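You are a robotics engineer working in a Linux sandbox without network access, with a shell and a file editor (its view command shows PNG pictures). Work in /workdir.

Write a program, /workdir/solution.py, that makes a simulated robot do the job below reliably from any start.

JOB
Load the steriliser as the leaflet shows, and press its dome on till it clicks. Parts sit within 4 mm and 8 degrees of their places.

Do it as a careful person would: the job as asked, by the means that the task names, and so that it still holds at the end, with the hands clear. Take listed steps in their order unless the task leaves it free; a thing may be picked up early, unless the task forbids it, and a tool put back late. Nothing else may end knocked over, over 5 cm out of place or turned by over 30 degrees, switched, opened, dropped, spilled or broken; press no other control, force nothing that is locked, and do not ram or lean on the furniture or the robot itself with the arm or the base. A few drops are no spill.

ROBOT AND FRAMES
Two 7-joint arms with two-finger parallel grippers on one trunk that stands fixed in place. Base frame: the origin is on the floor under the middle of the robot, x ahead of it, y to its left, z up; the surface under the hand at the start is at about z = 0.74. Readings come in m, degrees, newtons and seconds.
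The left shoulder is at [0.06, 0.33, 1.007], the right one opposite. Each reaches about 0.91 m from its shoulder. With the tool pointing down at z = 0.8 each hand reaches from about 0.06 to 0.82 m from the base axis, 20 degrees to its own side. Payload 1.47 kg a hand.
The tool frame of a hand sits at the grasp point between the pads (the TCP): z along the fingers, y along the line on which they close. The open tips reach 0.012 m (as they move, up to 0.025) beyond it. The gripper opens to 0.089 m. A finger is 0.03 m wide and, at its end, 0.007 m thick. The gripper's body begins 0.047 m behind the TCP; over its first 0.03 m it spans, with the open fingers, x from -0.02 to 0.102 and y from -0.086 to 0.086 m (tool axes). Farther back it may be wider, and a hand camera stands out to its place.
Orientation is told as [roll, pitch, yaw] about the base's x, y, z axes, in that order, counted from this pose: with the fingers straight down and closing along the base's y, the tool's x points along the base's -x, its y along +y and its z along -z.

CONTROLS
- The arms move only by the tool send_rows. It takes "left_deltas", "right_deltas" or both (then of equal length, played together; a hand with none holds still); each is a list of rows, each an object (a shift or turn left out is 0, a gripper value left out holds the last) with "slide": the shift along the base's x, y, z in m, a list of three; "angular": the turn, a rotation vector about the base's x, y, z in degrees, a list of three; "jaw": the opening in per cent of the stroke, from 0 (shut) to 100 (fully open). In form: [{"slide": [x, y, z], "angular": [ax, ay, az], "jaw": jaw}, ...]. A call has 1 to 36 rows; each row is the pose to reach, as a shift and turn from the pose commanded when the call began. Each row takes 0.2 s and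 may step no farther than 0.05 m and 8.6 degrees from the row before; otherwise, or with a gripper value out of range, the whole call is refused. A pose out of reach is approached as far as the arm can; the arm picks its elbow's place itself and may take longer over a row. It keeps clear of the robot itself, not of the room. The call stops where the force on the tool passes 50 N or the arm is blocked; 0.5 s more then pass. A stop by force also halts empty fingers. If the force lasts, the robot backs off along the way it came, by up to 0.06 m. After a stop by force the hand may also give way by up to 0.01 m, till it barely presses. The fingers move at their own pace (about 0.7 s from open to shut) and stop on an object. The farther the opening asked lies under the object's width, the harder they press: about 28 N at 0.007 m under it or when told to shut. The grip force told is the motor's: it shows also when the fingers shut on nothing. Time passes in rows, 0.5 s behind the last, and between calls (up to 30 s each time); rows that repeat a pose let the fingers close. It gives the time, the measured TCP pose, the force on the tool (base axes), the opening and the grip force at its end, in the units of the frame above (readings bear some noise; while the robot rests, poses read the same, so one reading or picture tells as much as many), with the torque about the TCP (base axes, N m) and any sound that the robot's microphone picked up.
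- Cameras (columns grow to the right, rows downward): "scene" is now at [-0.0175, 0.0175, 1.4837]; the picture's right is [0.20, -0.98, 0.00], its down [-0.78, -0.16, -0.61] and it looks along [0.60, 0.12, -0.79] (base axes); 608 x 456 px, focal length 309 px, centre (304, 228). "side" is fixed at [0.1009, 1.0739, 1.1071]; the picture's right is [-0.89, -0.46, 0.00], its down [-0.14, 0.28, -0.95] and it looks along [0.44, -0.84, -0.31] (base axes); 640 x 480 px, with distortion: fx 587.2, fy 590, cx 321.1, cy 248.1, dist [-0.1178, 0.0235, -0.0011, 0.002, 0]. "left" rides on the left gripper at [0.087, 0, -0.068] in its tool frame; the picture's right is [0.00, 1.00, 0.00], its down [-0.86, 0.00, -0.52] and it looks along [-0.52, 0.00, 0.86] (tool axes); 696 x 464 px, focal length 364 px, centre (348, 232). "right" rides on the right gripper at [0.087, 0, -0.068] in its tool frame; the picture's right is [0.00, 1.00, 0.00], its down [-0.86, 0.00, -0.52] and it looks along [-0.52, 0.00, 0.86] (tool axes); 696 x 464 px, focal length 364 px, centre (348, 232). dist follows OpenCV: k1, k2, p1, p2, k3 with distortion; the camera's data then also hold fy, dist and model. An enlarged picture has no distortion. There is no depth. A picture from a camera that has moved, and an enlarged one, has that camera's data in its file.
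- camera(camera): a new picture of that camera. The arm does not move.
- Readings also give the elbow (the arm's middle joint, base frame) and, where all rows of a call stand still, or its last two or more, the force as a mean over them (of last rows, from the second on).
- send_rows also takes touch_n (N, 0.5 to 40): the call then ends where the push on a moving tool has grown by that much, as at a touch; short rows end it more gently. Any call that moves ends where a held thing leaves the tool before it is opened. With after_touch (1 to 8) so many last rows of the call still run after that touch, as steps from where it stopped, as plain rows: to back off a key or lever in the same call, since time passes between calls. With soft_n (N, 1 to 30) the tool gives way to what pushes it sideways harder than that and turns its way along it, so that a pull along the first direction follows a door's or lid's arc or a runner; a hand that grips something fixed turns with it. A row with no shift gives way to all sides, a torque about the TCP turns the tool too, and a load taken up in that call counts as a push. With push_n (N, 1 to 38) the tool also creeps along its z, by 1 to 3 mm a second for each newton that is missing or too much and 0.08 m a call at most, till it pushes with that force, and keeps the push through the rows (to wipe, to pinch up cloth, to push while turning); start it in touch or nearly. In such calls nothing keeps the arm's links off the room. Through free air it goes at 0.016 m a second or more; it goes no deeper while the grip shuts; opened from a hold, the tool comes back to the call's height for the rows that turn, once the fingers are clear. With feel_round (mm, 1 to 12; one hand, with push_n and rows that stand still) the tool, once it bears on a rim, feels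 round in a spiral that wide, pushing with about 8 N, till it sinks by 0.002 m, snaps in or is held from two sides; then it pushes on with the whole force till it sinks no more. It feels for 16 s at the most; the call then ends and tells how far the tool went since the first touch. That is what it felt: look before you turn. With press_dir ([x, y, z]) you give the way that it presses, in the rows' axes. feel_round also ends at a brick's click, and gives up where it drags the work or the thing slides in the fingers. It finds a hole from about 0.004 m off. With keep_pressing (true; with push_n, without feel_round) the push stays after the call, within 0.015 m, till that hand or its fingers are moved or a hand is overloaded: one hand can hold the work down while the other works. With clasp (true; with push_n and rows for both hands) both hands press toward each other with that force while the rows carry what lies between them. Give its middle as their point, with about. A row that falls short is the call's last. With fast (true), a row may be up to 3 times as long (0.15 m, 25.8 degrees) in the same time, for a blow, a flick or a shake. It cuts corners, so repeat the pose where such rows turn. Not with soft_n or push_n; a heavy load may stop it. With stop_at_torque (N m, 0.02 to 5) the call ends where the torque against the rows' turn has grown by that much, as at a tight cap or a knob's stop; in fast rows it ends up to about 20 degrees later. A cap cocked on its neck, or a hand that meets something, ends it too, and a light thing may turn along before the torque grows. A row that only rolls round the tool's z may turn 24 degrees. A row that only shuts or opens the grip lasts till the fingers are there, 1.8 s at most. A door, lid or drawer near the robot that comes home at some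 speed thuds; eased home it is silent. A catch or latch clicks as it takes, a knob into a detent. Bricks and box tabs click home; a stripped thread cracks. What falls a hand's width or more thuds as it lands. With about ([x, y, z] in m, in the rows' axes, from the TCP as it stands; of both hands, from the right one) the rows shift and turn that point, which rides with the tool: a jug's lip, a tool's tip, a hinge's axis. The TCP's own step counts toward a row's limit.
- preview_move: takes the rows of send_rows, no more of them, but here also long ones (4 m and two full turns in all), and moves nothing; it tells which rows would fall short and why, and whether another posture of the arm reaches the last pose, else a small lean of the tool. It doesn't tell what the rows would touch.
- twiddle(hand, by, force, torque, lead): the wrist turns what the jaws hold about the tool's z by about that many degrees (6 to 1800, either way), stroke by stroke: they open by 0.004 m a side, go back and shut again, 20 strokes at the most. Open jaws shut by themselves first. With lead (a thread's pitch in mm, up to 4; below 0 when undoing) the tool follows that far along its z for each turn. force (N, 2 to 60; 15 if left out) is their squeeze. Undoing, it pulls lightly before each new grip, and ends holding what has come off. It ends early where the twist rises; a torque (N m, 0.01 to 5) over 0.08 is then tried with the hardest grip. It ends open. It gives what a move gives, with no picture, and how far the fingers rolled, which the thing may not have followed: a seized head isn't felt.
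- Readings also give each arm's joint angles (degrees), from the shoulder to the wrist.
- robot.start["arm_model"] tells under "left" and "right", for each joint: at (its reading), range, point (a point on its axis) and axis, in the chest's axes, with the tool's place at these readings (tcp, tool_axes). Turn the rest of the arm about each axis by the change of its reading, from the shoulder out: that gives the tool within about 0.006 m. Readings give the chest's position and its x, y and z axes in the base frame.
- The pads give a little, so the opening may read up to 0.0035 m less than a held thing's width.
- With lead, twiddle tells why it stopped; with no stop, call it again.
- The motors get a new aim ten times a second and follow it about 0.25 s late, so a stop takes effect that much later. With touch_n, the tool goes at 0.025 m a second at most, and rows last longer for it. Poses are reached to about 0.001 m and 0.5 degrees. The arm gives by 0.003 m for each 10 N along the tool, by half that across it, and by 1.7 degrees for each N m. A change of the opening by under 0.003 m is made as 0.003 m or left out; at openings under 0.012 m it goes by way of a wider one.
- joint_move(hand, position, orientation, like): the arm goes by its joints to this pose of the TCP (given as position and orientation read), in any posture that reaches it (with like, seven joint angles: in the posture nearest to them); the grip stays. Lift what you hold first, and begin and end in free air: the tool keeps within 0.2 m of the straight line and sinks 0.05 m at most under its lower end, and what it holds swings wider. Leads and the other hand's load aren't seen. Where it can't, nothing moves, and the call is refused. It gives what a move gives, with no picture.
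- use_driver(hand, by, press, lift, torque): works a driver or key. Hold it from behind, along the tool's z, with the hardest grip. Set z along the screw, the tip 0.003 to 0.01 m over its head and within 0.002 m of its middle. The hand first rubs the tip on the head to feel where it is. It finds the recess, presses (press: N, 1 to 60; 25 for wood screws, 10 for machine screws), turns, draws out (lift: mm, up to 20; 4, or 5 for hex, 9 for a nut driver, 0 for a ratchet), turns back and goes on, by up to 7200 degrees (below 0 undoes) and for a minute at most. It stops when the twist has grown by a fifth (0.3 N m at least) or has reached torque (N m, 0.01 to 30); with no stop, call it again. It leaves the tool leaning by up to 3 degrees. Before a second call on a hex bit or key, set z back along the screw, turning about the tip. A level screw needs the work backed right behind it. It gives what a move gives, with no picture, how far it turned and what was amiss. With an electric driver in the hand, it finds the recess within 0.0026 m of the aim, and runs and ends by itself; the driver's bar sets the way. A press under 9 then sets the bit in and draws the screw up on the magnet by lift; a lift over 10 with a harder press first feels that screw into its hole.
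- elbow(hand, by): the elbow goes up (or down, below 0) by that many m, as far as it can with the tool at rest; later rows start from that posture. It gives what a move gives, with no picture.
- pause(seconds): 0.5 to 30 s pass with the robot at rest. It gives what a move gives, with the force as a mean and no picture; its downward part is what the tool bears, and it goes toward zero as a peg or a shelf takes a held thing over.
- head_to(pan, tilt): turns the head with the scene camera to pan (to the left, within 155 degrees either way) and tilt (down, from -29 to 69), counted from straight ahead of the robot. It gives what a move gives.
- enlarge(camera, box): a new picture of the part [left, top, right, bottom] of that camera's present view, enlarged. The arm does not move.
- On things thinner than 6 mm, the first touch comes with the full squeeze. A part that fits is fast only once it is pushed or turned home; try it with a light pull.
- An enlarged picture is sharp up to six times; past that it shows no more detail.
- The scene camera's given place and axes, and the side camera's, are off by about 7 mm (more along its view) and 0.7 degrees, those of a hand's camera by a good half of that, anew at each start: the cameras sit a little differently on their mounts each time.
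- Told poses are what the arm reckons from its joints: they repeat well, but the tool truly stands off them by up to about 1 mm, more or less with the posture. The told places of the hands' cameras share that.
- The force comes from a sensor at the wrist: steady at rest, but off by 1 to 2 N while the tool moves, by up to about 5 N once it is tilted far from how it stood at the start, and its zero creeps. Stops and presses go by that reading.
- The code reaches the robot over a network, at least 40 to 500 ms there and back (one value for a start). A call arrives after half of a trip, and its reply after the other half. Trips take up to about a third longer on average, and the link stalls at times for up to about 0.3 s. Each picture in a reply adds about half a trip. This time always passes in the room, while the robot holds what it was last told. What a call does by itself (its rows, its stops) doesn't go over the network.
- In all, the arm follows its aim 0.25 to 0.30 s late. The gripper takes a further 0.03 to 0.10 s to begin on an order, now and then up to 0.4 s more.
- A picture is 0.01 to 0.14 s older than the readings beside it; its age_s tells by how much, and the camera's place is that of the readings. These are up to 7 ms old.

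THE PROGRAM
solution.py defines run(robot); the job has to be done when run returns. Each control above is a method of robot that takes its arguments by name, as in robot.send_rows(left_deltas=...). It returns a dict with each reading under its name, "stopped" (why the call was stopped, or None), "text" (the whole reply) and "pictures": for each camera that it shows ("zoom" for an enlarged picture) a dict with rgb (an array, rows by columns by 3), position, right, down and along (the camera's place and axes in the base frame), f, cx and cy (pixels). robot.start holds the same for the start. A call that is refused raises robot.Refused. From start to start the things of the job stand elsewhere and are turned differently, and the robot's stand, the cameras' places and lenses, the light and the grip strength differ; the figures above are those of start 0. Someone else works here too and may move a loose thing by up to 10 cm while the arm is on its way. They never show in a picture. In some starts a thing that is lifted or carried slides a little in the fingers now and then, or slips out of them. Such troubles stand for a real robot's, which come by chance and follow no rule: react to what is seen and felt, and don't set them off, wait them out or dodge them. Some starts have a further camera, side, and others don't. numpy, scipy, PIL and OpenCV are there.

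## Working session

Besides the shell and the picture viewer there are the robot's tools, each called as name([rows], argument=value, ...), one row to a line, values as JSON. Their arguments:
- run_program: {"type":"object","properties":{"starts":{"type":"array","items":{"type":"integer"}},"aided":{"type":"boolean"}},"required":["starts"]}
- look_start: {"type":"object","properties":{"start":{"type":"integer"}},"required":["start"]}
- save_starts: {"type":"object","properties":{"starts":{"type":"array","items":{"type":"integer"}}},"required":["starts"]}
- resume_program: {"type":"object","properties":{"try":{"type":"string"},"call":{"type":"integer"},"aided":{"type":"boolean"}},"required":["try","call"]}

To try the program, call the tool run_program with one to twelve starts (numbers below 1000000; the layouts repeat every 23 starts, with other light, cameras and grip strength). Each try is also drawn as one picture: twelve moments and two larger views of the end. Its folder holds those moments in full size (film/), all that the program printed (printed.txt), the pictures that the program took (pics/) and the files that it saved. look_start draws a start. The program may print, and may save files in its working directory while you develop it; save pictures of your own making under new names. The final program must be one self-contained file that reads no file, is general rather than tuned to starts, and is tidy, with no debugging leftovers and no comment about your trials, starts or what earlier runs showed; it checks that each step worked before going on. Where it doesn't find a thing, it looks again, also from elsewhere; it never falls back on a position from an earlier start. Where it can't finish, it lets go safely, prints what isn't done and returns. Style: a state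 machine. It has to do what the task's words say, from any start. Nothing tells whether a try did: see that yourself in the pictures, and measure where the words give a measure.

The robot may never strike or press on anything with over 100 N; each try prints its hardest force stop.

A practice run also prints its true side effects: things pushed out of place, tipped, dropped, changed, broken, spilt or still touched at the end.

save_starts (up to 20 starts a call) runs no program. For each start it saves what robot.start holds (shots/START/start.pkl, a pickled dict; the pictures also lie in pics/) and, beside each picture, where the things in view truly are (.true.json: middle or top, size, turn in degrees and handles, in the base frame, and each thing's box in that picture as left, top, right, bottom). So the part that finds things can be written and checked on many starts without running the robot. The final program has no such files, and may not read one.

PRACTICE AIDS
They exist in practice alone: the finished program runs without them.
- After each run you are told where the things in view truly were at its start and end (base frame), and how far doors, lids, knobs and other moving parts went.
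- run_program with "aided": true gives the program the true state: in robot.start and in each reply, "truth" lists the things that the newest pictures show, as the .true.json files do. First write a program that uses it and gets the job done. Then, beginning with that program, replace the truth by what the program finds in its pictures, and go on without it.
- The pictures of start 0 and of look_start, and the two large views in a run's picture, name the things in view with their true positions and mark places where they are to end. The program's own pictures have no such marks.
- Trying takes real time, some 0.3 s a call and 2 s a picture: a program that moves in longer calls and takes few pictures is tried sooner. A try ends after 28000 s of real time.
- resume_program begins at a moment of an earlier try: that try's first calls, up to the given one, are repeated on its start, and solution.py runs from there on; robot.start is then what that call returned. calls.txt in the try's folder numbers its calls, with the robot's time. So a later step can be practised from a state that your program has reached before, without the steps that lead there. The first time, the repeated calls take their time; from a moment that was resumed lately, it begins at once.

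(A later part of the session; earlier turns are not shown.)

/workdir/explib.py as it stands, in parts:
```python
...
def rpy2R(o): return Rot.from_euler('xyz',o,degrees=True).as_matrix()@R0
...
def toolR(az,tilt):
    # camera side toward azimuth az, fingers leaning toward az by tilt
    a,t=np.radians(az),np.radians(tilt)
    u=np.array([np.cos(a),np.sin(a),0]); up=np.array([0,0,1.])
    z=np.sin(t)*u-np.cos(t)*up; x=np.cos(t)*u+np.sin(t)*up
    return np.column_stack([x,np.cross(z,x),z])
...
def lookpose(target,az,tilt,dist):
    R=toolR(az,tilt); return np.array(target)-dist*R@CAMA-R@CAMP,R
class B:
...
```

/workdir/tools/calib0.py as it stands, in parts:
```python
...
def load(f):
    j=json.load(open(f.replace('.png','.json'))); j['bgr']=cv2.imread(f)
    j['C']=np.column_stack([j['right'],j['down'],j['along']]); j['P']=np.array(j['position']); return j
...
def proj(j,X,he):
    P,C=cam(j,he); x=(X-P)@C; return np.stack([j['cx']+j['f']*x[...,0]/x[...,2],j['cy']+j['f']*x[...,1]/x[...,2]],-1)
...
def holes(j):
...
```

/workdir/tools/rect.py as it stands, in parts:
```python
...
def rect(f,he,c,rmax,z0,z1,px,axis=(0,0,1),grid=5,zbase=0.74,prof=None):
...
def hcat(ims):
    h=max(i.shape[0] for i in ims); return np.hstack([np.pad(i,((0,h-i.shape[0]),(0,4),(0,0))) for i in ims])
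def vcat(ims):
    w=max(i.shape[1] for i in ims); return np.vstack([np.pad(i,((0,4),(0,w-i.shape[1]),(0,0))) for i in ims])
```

View /workdir/tmp/m.png

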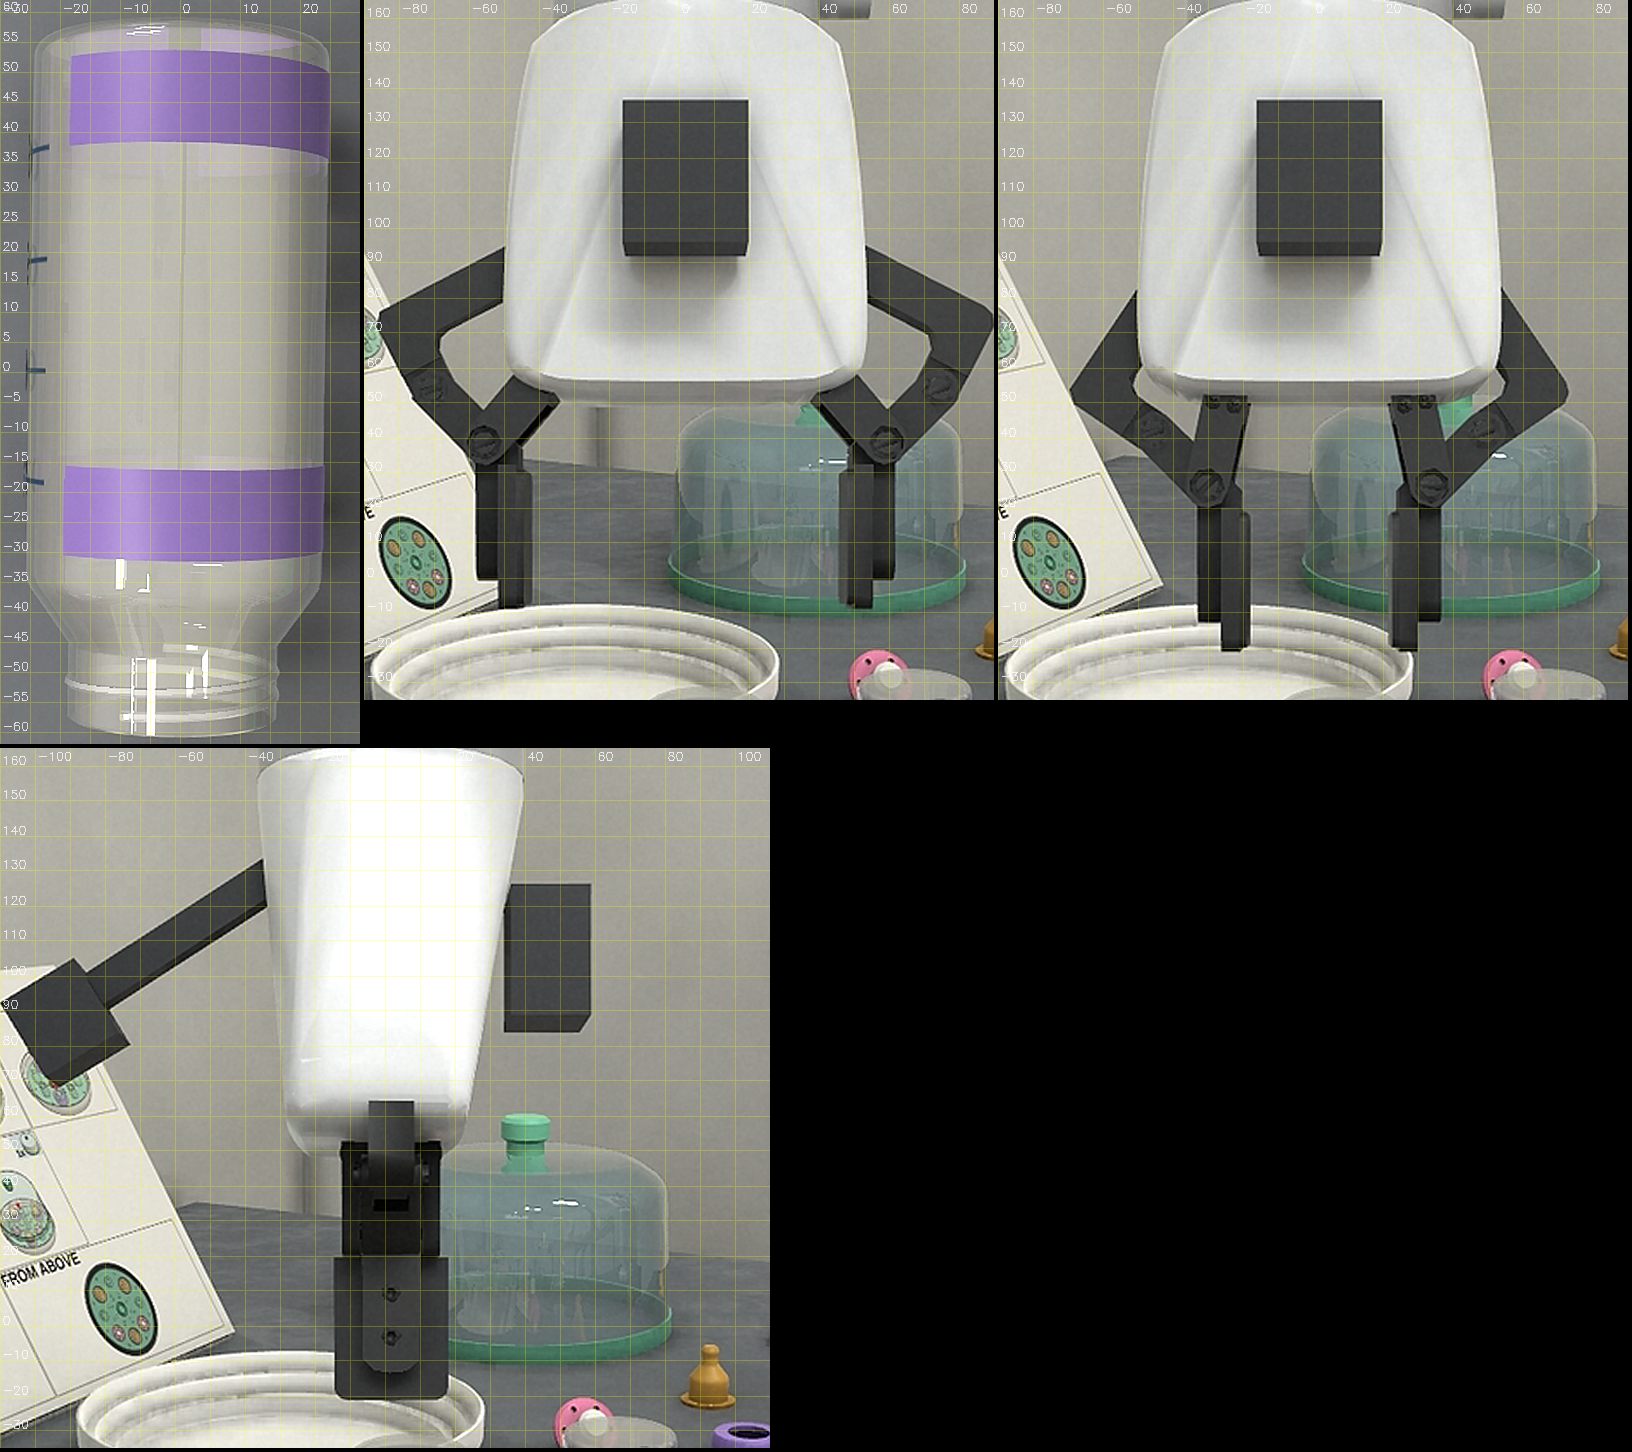

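run_program(starts=[5], aided=true)

```text
start 5: the program ran to its end; ended at 2 s after 7 calls; force stops 0; side effects: none; picture: runs/005_start5/film.png
truly, at the start (base frame, m): steriliser base middle [0.679, 0.174, 0.761], turned -96.0 degrees; peg rack middle [0.702, 0.576, 0.779], turned -83.0 degrees; upturned bottle middle [0.498, 0.527, 0.806], turned -93.0 degrees; bottle collar middle [0.501, 0.118, 0.75], turned -84.0 degrees; latex teat middle [0.453, -0.249, 0.759], turned 83.0 degrees; upturned bottle middle [0.41, 0.554, 0.796], turned 2.0 degrees; bottle collar middle [0.45, 0.05, 0.75], turned -89.0 degrees; latex teat middle [0.461, -0.159, 0.759], turned 114.0 degrees; upturned bottle middle [0.646, 0.389, 0.796], turned 26.0 degrees; bottle collar middle [0.559, -0.148, 0.75], turned -87.0 degrees; latex teat middle [0.547, -0.024, 0.759], turned 162.0 degrees; soother middle [0.482, 0.635, 0.763], turned -7.0 degrees; soother middle [0.421, 0.222, 0.763], turned -38.0 degrees; steriliser dome middle [0.741, -0.145, 0.819], turned 109.0 degrees; draining board middle [0.49, 0.367, 0.76], turned -93.0 degrees
truly, at the end (base frame, m): steriliser base middle [0.679, 0.174, 0.761], turned -96.0 degrees; peg rack middle [0.702, 0.576, 0.779], turned -83.0 degrees; upturned bottle middle [0.498, 0.527, 0.806], turned -93.0 degrees; bottle collar middle [0.501, 0.118, 0.75], turned -84.0 degrees; latex teat middle [0.453, -0.249, 0.759], turned 83.0 degrees; upturned bottle middle [0.41, 0.554, 0.796], turned 2.0 degrees; bottle collar middle [0.45, 0.05, 0.75], turned -89.0 degrees; latex teat middle [0.461, -0.159, 0.759], turned 114.0 degrees; upturned bottle middle [0.646, 0.389, 0.796], turned 26.0 degrees;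 bottle collar middle [0.559, -0.148, 0.75], turned -87.0 degrees; latex teat middle [0.547, -0.024, 0.759], turned 162.0 degrees; soother middle [0.482, 0.635, 0.763], turned -7.0 degrees; soother middle [0.421, 0.222, 0.763], turned -38.0 degrees; steriliser dome middle [0.741, -0.145, 0.819], turned 109.0 degrees; draining board middle [0.49, 0.367, 0.76], turned -93.0 degrees
```

```bash
cd /workdir
python3 - <<'EOF'
import sys,ast; sys.path.insert(0,'/workdir/tools')
from rect import *
T=[ast.literal_eval(l) for l in open('runs/005_start5/printed.txt') if l.startswith('{')]
fs=sorted(glob.glob('runs/005_start5/pics/*zoom.png')); ims=[]
for t,f in zip(T,fs):
    print(t['name'],f)
    if t['size'][0]<0.1: ims.append(rect(f,np.zeros(6),t['centre'][:2],32,-18,58,7))
    elif 'base' in t['name']: bb=rect(f,np.zeros(6),t['centre'][:2],135,-10,60,3,grid=10)
    else: dd=rect(f,np.zeros(6),t['centre'][:2],135,-30,175,3,grid=10)
cv2.imwrite('tmp/m.png',vcat([hcat(ims[1:]),hcat([bb,dd])]))
EOF
```

```text
steriliser base runs/005_start5/pics/001_zoom.png
bottle collar runs/005_start5/pics/002_zoom.png
bottle collar runs/005_start5/pics/003_zoom.png
latex teat runs/005_start5/pics/004_zoom.png
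soother runs/005_start5/pics/005_zoom.png
soother runs/005_start5/pics/006_zoom.png
steriliser dome runs/005_start5/pics/007_zoom.png
```

View /workdir/tmp/m.png

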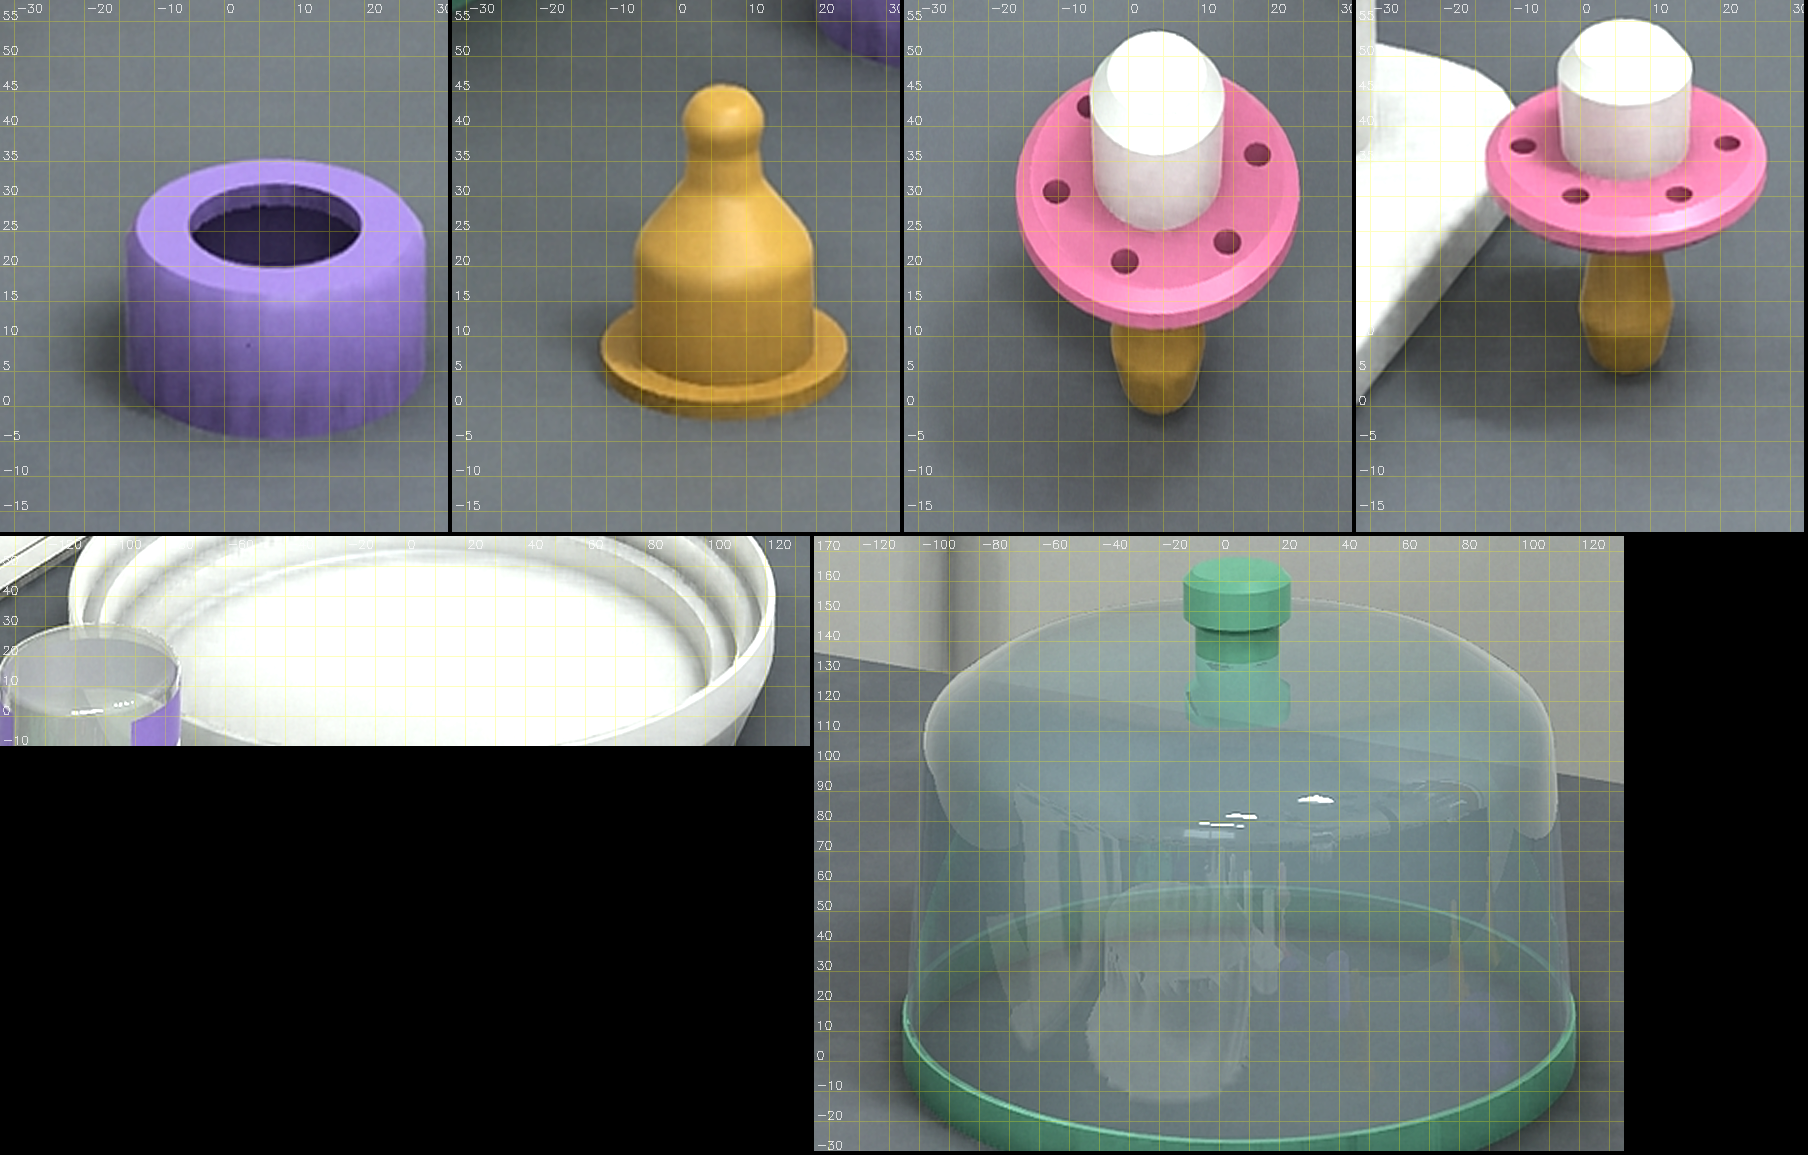

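```bash
cd /workdir
python3 - <<'EOF'
import sys,pickle; sys.path.insert(0,'/workdir/tools')
from calib0 import *
for s in range(20):
    st=pickle.load(open(f'shots/{s}/start.pkl','rb')); o=[]
    for c in('left','right'):
        p=st['pictures'][c]; R=rpy2R(st[c+'_orientation'])
        o.append(f"{np.round((np.array(p['position'])-st[c+'_position'])@R*1000)} {np.round(np.array(p['along'])@R,2)} f{p['f']:.0f} {p['rgb'].shape[:2]} {'dist' in p} J7 {st[c+'_joint angles'][6]:.0f}")
    p=st['pictures']['scene']
    if s<12: print(s,*o,'| scene',round(p['f']),p['rgb'].shape[:2],'dist' in p)
print(st['pictures']['left'].keys(), st['pictures']['left']['rgb'].dtype, [k for k in st])
a=load('runs/003_start0/pics/003_left.png'); b=load('runs/003_start0/pics/004_zoom.png')
Ha,Hb=holes(a),holes(b); print(a['f'],a['cx'],a['cy'],b['f'],b['cx'],b['cy'],np.abs(a['C']-b['C']).max())
na=(Ha-[a['cx'],a['cy']])/a['f']; nb=(Hb-[b['cx'],b['cy']])/b['f']
d=np.linalg.norm(na[:,None]-nb[None],axis=2); k=d.argmin(1); ok=d.min(1)<0.01
print(ok.sum(),((nb[k]-na)[ok]*a['f']).mean(0),((nb[k]-na)[ok]*a['f']).std(0))
EOF
python3 - <<'EOF'
import sys,pickle; sys.path.insert(0,'/workdir/tools')
from calib0 import *
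ims=[]
for s in(0,4,18):
  for z in(0.74,0.0):
    j=load(f'shots/{s}/pics/000_scene.png'); xs=np.arange(1.8,-0.2,-0.005); ys=np.arange(1.2,-1.4,-0.005)
    X=np.stack(np.broadcast_arrays(xs[:,None],ys[None],z),-1); uv=proj(j,X,np.zeros(6)).astype(np.float32)
    im=cv2.remap(j['bgr'],uv[...,0],uv[...,1],1)
    for y in np.arange(-1.2,1.2,0.4): cv2.putText(im,f'{y:.1f}',(int((1.2-y)/0.005),12),0,0.4,(0,255,255)); cv2.line(im,(int((1.2-y)/0.005),0),(int((1.2-y)/0.005),400),(0,160,160))
    for x in np.arange(0,1.8,0.4): cv2.putText(im,f'{x:.1f}',(0,int((1.8-x)/0.005)),0,0.4,(0,255,255)); cv2.line(im,(0,int((1.8-x)/0.005)),(520,int((1.8-x)/0.005)),(0,160,160))
    ims.append(im)
cv2.imwrite('tmp/m.png',np.vstack([np.hstack(ims[0::2]),np.hstack(ims[1::2])]))
EOF
```

```text
0 [ 87.  -1. -68.] [-0.52  0.    0.86] f364 (464, 696) False J7 163 [ 87.  -0. -68.] [-0.52 -0.    0.86] f364 (464, 696) False J7 -141 | scene 309 (456, 608) False
1 [ 87.   0. -68.] [-0.51  0.    0.86] f364 (464, 696) False J7 -151 [ 87.   0. -68.] [-0.52  0.    0.86] f364 (464, 696) False J7 -140 | scene 228 (456, 608) False
2 [ 86.   1. -68.] [-0.52  0.    0.86] f364 (464, 696) False J7 -152 [ 86.   1. -68.] [-0.52  0.    0.86] f364 (464, 696) False J7 -136 | scene 294 (456, 608) False
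3 [ 86.  -1. -68.] [-0.52 -0.    0.86] f364 (464, 696) False J7 -149 [ 86.  -1. -68.] [-0.52  0.    0.86] f364 (464, 696) False J7 -153 | scene 310 (456, 608) False
4 [ 86.   0. -68.] [-0.52  0.    0.86] f364 (464, 696) False J7 -155 [ 86.   1. -69.] [-0.52  0.    0.86] f364 (464, 696) False J7 -146 | scene 300 (456, 608) False
5 [ 86.   0. -68.] [-0.52  0.    0.86] f364 (464, 696) False J7 -134 [ 87.   1. -69.] [-0.52  0.    0.86] f364 (464, 696) False J7 -146 | scene 276 (456, 608) False
6 [ 86.  -1. -68.] [-0.52  0.    0.86] f364 (464, 696) False J7 -154 [ 86.  -0. -69.] [-0.52  0.    0.86] f364 (464, 696) False J7 -149 | scene 300 (456, 608) False
7 [ 86.   0. -68.] [-0.52  0.    0.86] f364 (464, 696) False J7 -165 [ 86.   0. -68.] [-0.52  0.    0.86] f364 (464, 696) False J7 -150 | scene 246 (456, 608) False
8 [ 87.  -1. -68.] [-0.52 -0.    0.86] f364 (464, 696) False J7 -146 [ 87.  -0. -68.] [-0.52 -0.    0.86] f364 (464, 696) False J7 -141 | scene 304 (456, 608) False
9 [ 86.   0. -68.] [-0.52 -0.    0.86] f364 (464, 696) False J7 -151 [ 86.   0. -68.] [-0.52 -0.    0.86] f364 (464, 696) False J7 -140 | scene 256 (456, 608) False
10 [ 87.  -1. -68.] [-0.52  0.    0.86] f364 (464, 696) False J7 -151 [ 87.  -1. -69.] [-0.52  0.    0.86] f364 (464, 696) False J7 -139 | scene 240 (456, 608) False
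11 [ 87.   1. -68.] [-0.52 -0.    0.86] f364 (464, 696) False J7 -146 [ 87.   1. -69.] [-0.52  0.    0.86] f364 (464, 696) False J7 -149 | scene 277 (456, 608) False
dict_keys(['position', 'right', 'down', 'along', 'f', 'cx', 'cy', 'age_s', 'rgb']) uint8 ['stopped', 'text', 'time_s', 'left_position', 'left_orientation', 'left_wrist_force', 'left_wrist_torque', 'left_grip_width', 'left_gripper_force', 'left_joint angles', 'left_elbow', 'right_position', 'right_orientation', 'right_wrist_force', 'right_wrist_torque', 'right_grip_width', 'right_gripper_force', 'right_joint angles', 'right_elbow', 'chest position', 'chest axes', 'head pan, tilt', 'pictures', 'arm_model']
364.1 348.0 232.0 789.4 348.0 232.0 0.0001000000000000445
1 [ 0.51233507 -0.19068443] [0. 0.]
```

View /workdir/tmp/m.png

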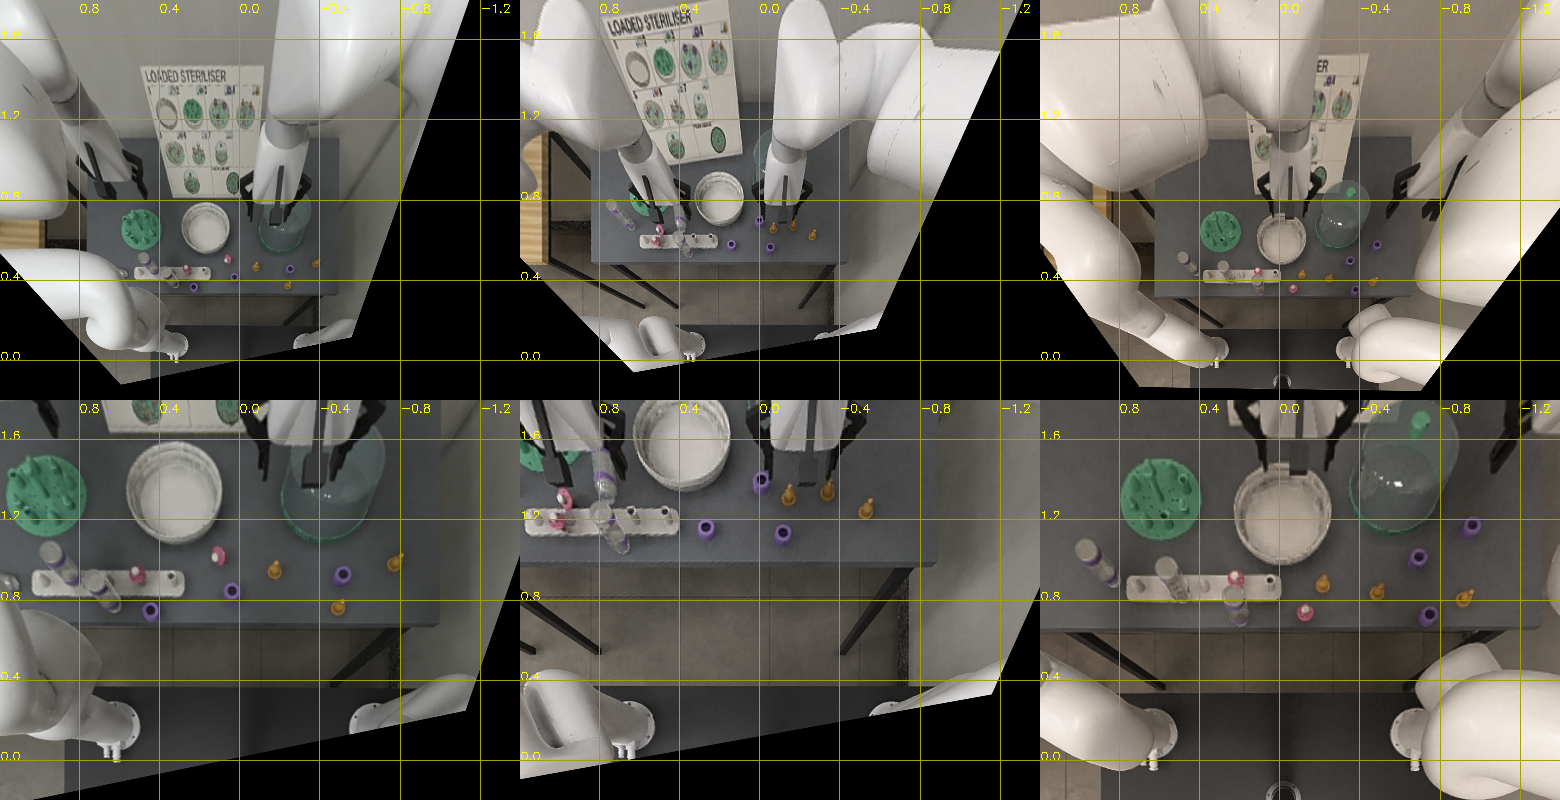

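```bash
cd /workdir; mkdir -p src
cat > tmp/tour.py <<'EOF'
SH={'left':np.array([0.06,0.33,1.007]),'right':np.array([0.06,-0.33,1.007])}
def split(R):
    z=R[:,2]; ax=np.cross([0,0,-1.],z); s=np.linalg.norm(ax); sw=ax/max(s,1e-9)*np.arctan2(s,-z[2])
    x=Rot.from_rotvec(-sw).apply(R[:,0]); return sw,np.arctan2(x[1],x[0])
def glide(b,h,p,R,tag=''):
    l=b.last; p0=np.array(l[h+'_position']); Ra=rpy2R(l[h+'_orientation'])
    s0,a0=split(Ra); s1,a1=split(R)
    hd=lambda p,R:np.arctan2(*(p-0.247*R[:,2]-SH[h])[1::-1])
    wrap=lambda a:(a+np.pi)%(2*np.pi)-np.pi
    psi0=np.radians(l[h+'_joint angles'][6])*(1 if h=='left' else -1)
    want=wrap(a1-hd(p,R))-psi0+hd(p,R)-hd(p0,Ra); da=want+wrap(a1-a0-want)
    n=int(max(1,np.linalg.norm(p-p0)/0.045+1,np.degrees(np.hypot(abs(da),np.linalg.norm(s1-s0)))/7.5+1))
    poses=[(p0+(p-p0)*t,Rot.from_rotvec(s0+(s1-s0)*t).as_matrix()@toolR(np.degrees(a0+da*t),0)) for t in np.arange(1,n+1)/n]
    t0=l['time_s']
    while poses:
        part,poses=poses[:36],poses[36:]
        rows=[dict(slide=(q-p0).tolist(),angular=Rot.from_matrix(Q@Ra.T).as_rotvec(degrees=True).tolist()) for q,Q in part]
        pv=b.r.preview_move(**{h+'_deltas':rows})['text']
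        r=b.r.send_rows(**{h+'_deltas':rows}); b.last=r; p0,Ra=part[-1]
    e=np.array(r[h+'_position'])-p; er=np.degrees(Rot.from_matrix(rpy2R(r[h+'_orientation'])@R.T).magnitude())
    print(h[0],tag,np.round(p,2),'psi%.0f'%np.degrees(wrap(a1-hd(p,R))),'n',n,'dt%.1f'%(r['time_s']-t0),'e%.1f %.1f'%(np.linalg.norm(e)*1e3,er),np.round(r[h+'_joint angles']).astype(int),np.round(r[h+'_elbow'],2),r['stopped'] or '','' if pv.startswith('every') else pv[:150])
def run(robot):
    b=B(robot)
    glide(b,'right',np.array([0.33,-0.42,1.1]),toolR(60,0))
    for p,az,t in(([.5,.45,1.05],100,0),([.5,.45,1.0],0,20),([.8,.55,.98],15,30),([.8,.2,.98],-10,30),([.84,.2,.98],-10,40),([.35,.3,.95],0,0),([.35,.3,.95],0,30),([.45,.3,.95],0,45),([.6,.3,.95],0,65),([.6,.3,.95],60,65),([.6,.3,.95],-60,65),([.6,.3,.95],-100,30),([.55,.3,.95],-100,-30),([.55,.3,.95],0,-30),([.5,.5,.95],130,30),([.5,.5,.95],150,-30),([.5,-.1,.95],-40,0),([.55,-.25,.95],-50,25),([.4,.63,.95],40,0),([.33,.42,1.1],0,0),([.6,.3,.95],0,0)):
        glide(b,'left',np.array(p),toolR(az,t),f'{az} {t}')
    print('\n'*3000)
EOF
cat explib.py tmp/tour.py > solution.py
```

```text
(no output)
```

run_program(starts=[4])

```text
start 4: the program ran to its end; ended at 81 s after 46 calls; force stops 0; side effects: none; picture: runs/006_start4/film.png
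truly, at the start (base frame, m): steriliser base middle [0.76, 0.191, 0.761], turned 87.0 degrees; peg rack middle [0.807, 0.545, 0.779], turned 176.0 degrees; upturned bottle middle [0.515, 0.351, 0.796], turned 87.0 degrees; bottle collar middle [0.552, 0.136, 0.75], turned -9.0 degrees; latex teat middle [0.603, -0.265, 0.759], turned 113.0 degrees; upturned bottle middle [0.652, 0.64, 0.796], turned 172.0 degrees; bottle collar middle [0.538, -0.055, 0.75], turned -72.0 degrees; latex teat middle [0.65, -0.168, 0.759], turned 99.0 degrees; upturned bottle middle [0.675, 0.386, 0.764], turned -84.0 degrees; bottle collar middle [0.669, -0.002, 0.75], turned -166.0 degrees; latex teat middle [0.637, -0.07, 0.759], turned 101.0 degrees; soother middle [0.552, 0.494, 0.772], turned -81.0 degrees; soother middle [0.62, 0.481, 0.759], turned -92.0 degrees; steriliser dome middle [0.871, -0.079, 0.819], turned -82.0 degrees; draining board middle [0.575, 0.4, 0.76], turned -90.0 degrees
truly, at the end (base frame, m): steriliser base middle [0.76, 0.191, 0.761], turned 87.0 degrees; peg rack middle [0.807, 0.545, 0.779], turned 176.0 degrees; upturned bottle middle [0.515, 0.351, 0.796], turned 87.0 degrees; bottle collar middle [0.552, 0.136, 0.75], turned -9.0 degrees; latex teat middle [0.603, -0.265, 0.759], turned 113.0 degrees; upturned bottle middle [0.652, 0.64, 0.796], turned 172.0 degrees; bottle collar middle [0.538, -0.055, 0.75], turned -72.0 degrees; latex teat middle [0.65, -0.168, 0.759], turned 99.0 degrees; upturned bottle middle [0.675, 0.386, 0.764], turned -84.0 degrees; bottle collar middle [0.669, -0.002, 0.75], turned -166.0 degrees; latex teat middle [0.637, -0.07, 0.759], turned 101.0 degrees; soother middle [0.552, 0.494, 0.772], turned -81.0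 degrees; soother middle [0.62, 0.481, 0.759], turned -92.0 degrees; steriliser dome middle [0.871, -0.079, 0.819], turned -82.0 degrees; draining board middle [0.575, 0.4, 0.76], turned -90.0 degrees
```

```bash
cd /workdir; grep -v '^$' runs/006_start4/printed.txt
```

```text
r  [ 0.33 -0.42  1.1 ] psi78 n 17 dt4.4 e1.0 0.3 [ -4 -38 -10 128  -6  90 -72] [-0.08 -0.33  1.27]  
l 100 0 [0.5  0.45 1.05] psi85 n 38 dt9.7 e0.6 0.2 [ 17  -6 -31 108  -3  76  87] [0.08 0.35 1.3 ]  
l 0 20 [0.5  0.45 1.  ] psi-19 n 14 dt3.9 e1.1 0.4 [ 32 -24 -45 135 -18  44  -2] [0.01 0.41 1.29]  
l 15 30 [0.8  0.55 0.98] psi-2 n 8 dt2.9 e0.7 0.1 [  8  49 -42  65  42  48 -21] [0.31 0.33 1.17]  
l -10 30 [0.8  0.2  0.98] psi-0 n 8 dt3.5 e2.1 0.1 [ 36  43 -40  74  37  44 -19] [0.26 0.22 1.19]  
l -10 40 [0.84 0.2  0.98] psi-1 n 2 dt2.2 e2.4 0.1 [ 33  46 -36  72  42  31 -24] [0.28 0.22 1.18]  
l 0 0 [0.35 0.3  0.95] psi6 n 12 dt3.5 e0.8 0.6 [ 49 -45 -37 150 -27  70  30] [-0.03  0.49  1.24]  
l 0 30 [0.35 0.3  0.95] psi10 n 4 dt1.9 e0.6 0.3 [ 34 -70 -28 173 -46  52  39] [-0.14  0.49  1.15]  
l 0 45 [0.45 0.3  0.95] psi8 n 3 dt1.8 e0.5 0.4 [ 24 -35 -32 164 -81  11  66] [-0.05  0.41  1.27]  
l 0 65 [0.6  0.3  0.95] psi5 n 4 dt1.9 e1.4 0.3 [  87  -18  -84  137 -156   24  142] [0.11 0.42 1.29]  
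l 60 65 [0.6  0.3  0.95] psi88 n 12 dt3.5 e1.1 0.4 [ 78  25 -60 121 -59  52 123] [0.14 0.19 1.26]  
l -60 65 [0.6  0.3  0.95] psi-81 n 22 dt5.4 e0.7 0.0 [ 89 -72 -93 130 -20  24 -66] [0.11 0.61 1.09]  
l -100 30 [0.6  0.3  0.95] psi-109 n 9 dt2.9 e1.1 0.3 [114 -56 -96  95 -27  75 -81] [0.21 0.53 1.17]  
l -100 -30 [0.55 0.3  0.95] psi-82 n 8 dt2.7 e1.2 0.4 [ 128  -24 -103  113  -53   80  -55] [0.18 0.4  1.27]  
l 0 -30 [0.55 0.3  0.95] psi3 n 15 dt4.1 e0.9 0.2 [ 149  -42 -128   74  -22  107   20] [0.27 0.41 1.2 ]  
l 130 30 [0.5  0.5  0.95] psi122 n 18 dt4.7 e1.1 0.3 [ 141  -15 -146  105  -33   83  135] [0.17 0.38 1.28]  
l 150 -30 [0.5  0.5  0.95] psi115 n 9 dt2.8 e0.7 0.3 [ 123    8 -154  134   43   46   91] [0.08 0.32 1.3 ]  
l -40 0 [ 0.5  -0.1   0.95] psi4 n 26 dt6.7 e0.4 0.4 [ 75  37 -45  79  26  75 -10] [0.15 0.14 1.22]  left hand would fall short: row 25, 26 (row 25: joint 7 at its end (1 is at the shoulder); short by 0.01 m and 154.0 degrees; another posture of the a
l -50 25 [ 0.55 -0.25  0.95] psi-0 n 4 dt2.0 e0.7 0.5 [ 72  49 -37  65  36  51 -17] [0.17 0.11 1.17]  
l 40 0 [0.4  0.63 0.95] psi-1 n 20 dt5.1 e0.4 0.0 [ 50 -29 -82 120 -31  67  23] [0.01 0.47 1.27]  
l 0 0 [0.33 0.42 1.1 ] psi-18 n 6 dt2.4 e0.4 0.7 [ 39 -50 -33 126 -25  98  12] [-0.08  0.48  1.23]  
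l 0 0 [0.6  0.3  0.95] psi3 n 8 dt2.7 e0.8 0.6 [ 50  23 -54 100  21  67 -11] [0.18 0.25 1.27]  
```

```bash
cd /workdir
cat > src/10_geometry.py <<'EOF'
"""Load a bottle steriliser as its leaflet shows and press the dome home.

The hand cameras find every thing by fitting its shape to coloured edges. A planner picks the hand,
the grasp and the tool poses that are in reach and clear of the other things; a part that cannot go
to its place in one move is first set down on the table, nearer or more upright. Each part is
measured again in the fingers before it is put in, and checked in its place afterwards.
"""
from dataclasses import dataclass, field, replace

import cv2
import numpy as np
from scipy.spatial.transform import Rotation

MM = 0.001
TABLE = 0.74
UP = np.array([0.0, 0.0, 1.0])


# ---------------------------------------------------------------- geometry

def unit(v):
    return v / np.maximum(np.linalg.norm(v, axis=-1, keepdims=True), 1e-12)


def dot(a, b):
    return np.sum(a * b, axis=-1)


def turn(vector):
    return Rotation.from_rotvec(vector).as_matrix()


def heading(angle):
    return np.stack([np.cos(angle), np.sin(angle), np.zeros_like(angle, dtype=float)], axis=-1)


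def bearing(v):
    return np.arctan2(v[..., 1], v[..., 0])


def wrap(angle):
    return (angle + np.pi) % (2 * np.pi) - np.pi


def angle_between(a, b):
    return np.degrees(np.arccos(np.clip(dot(unit(a), unit(b)), -1, 1)))


def swing(a, b):
    """The shortest rotation vector that takes direction a to direction b."""
    normal = np.cross(a, b)
    size = np.linalg.norm(normal)
    return normal / size * np.arctan2(size, a @ b) if size > 1e-9 else np.array([np.pi * (a @ b < 0), 0, 0])


@dataclass(frozen=True)
class Pose:
    p: np.ndarray
    R: np.ndarray

    @staticmethod
    def along(p, axis):
        return Pose(np.asarray(p, float), turn(swing(UP, unit(np.asarray(axis, float)))))

    @staticmethod
    def flat(x, y, z, yaw=0.0):
        return Pose(np.array([x, y, z], float), turn(yaw * UP))

    @property
    def axis(self):
        return self.R[:, 2]

    def __mul__(self, other):
        return Pose(self.p + self.R @ other.p, self.R @ other.R)

    def inverse(self):
        return Pose(-self.p @ self.R, self.R.T)

    def apply(self, points):
        return points @ self.R.T + self.p

    def local(self, points):
        return (points - self.p) @ self.R

    def moved(self, shift):
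        return Pose(self.p + shift, self.R)

    def turned(self, vector, centre):
        R = turn(vector)
        return Pose(centre + R @ (self.p - centre), R @ self.R)


def tool_axes(azimuth, tilt):
    """Tool axes with the camera on the side of the azimuth and the fingers leaning that way by tilt."""
    side = heading(azimuth)
    x = np.cos(tilt) * side + np.sin(tilt) * UP
    z = np.sin(tilt) * side - np.cos(tilt) * UP
    return np.stack([x, np.cross(z, x), z], axis=-1)


def lean_and_azimuth(R):
    """Splits tool axes into a lean from straight down (a rotation vector) and a turn about the vertical."""
    lean = swing(-UP, R[:, 2])
    return lean, bearing(turn(-lean) @ R[:, 0])
EOF
cat > build.sh <<'EOF'
#!/bin/bash
cd /workdir; out=solution.py; : > $out
for f in src/[0-9]*.py "$@"; do cat $f >> $out; printf '\n\n' >> $out; done
python3 - <<'PY'
s=open('/workdir/solution.py').read().rstrip('\n')+'\n'; open('/workdir/solution.py','w').write(s); compile(s,'solution.py','exec')
PY
EOF
chmod +x build.sh
cat > tmp/surv.py <<'EOF'
def run(robot):
    b=B(robot); out=[]
    def snap(h,tag,box=None):
        r=robot.camera(camera=h) if box is None else robot.enlarge(camera=h,box=box)
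        out.append(dict(hand=h,tag=tag,pic=list(r['pictures'].values())[0],last={k:v for k,v in b.last.items() if k not in('pictures','arm_model','truth')}))
    for h in('left','right'):
        out.append(dict(hand=h,tag='start',pic=robot.start['pictures'][h],last={k:v for k,v in b.last.items() if k not in('pictures','arm_model','truth')}))
    truth={}
    def tr(r):
        for t in r.get('truth',[]): truth[(t['name'],tuple(t['centre']))]=t
    tr(robot.start)
    for h,views in(('right',[((.58,-.15),100,0),((.58,-.2),10,18),((.56,-.15),-80,0)]),('left',[((.58,.38),-100,0),((.58,.38),-10,18),((.6,.42),80,0)])):
        if b.last[h+'_joint angles'][6]*(1 if h=='left' else -1)*views[0][1]<0: views=views[::-1]
        for t,az,tilt in views:
            p,R=lookpose([*t,0.74],az,tilt,0.45); glide(b,h,p,R); snap(h,'survey'); tr(b.last)
        if h=='right': glide(b,'right',np.array([0.33,-0.42,1.1]),toolR(0,0))
    for t in truth.values():
        if t['name'] in('soother','upturned bottle') and t['tilt']>0:
            c=np.array(t['centre']); be=np.degrees(np.arctan2(c[1]-0.33,c[0]-0.06))
            for az in(be+55,be-55):
                p,R=lookpose(c,az,0,0.33); glide(b,'left',p,R); snap('left','close')
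    pickle.dump(dict(views=out,truth=list(truth.values())),open('views.pkl','wb'))
    print('\n'*3000)
EOF
(cat explib.py; sed '/^def run/,$d' tmp/tour.py; cat tmp/surv.py) > solution.py
```

```text
(no output)
```

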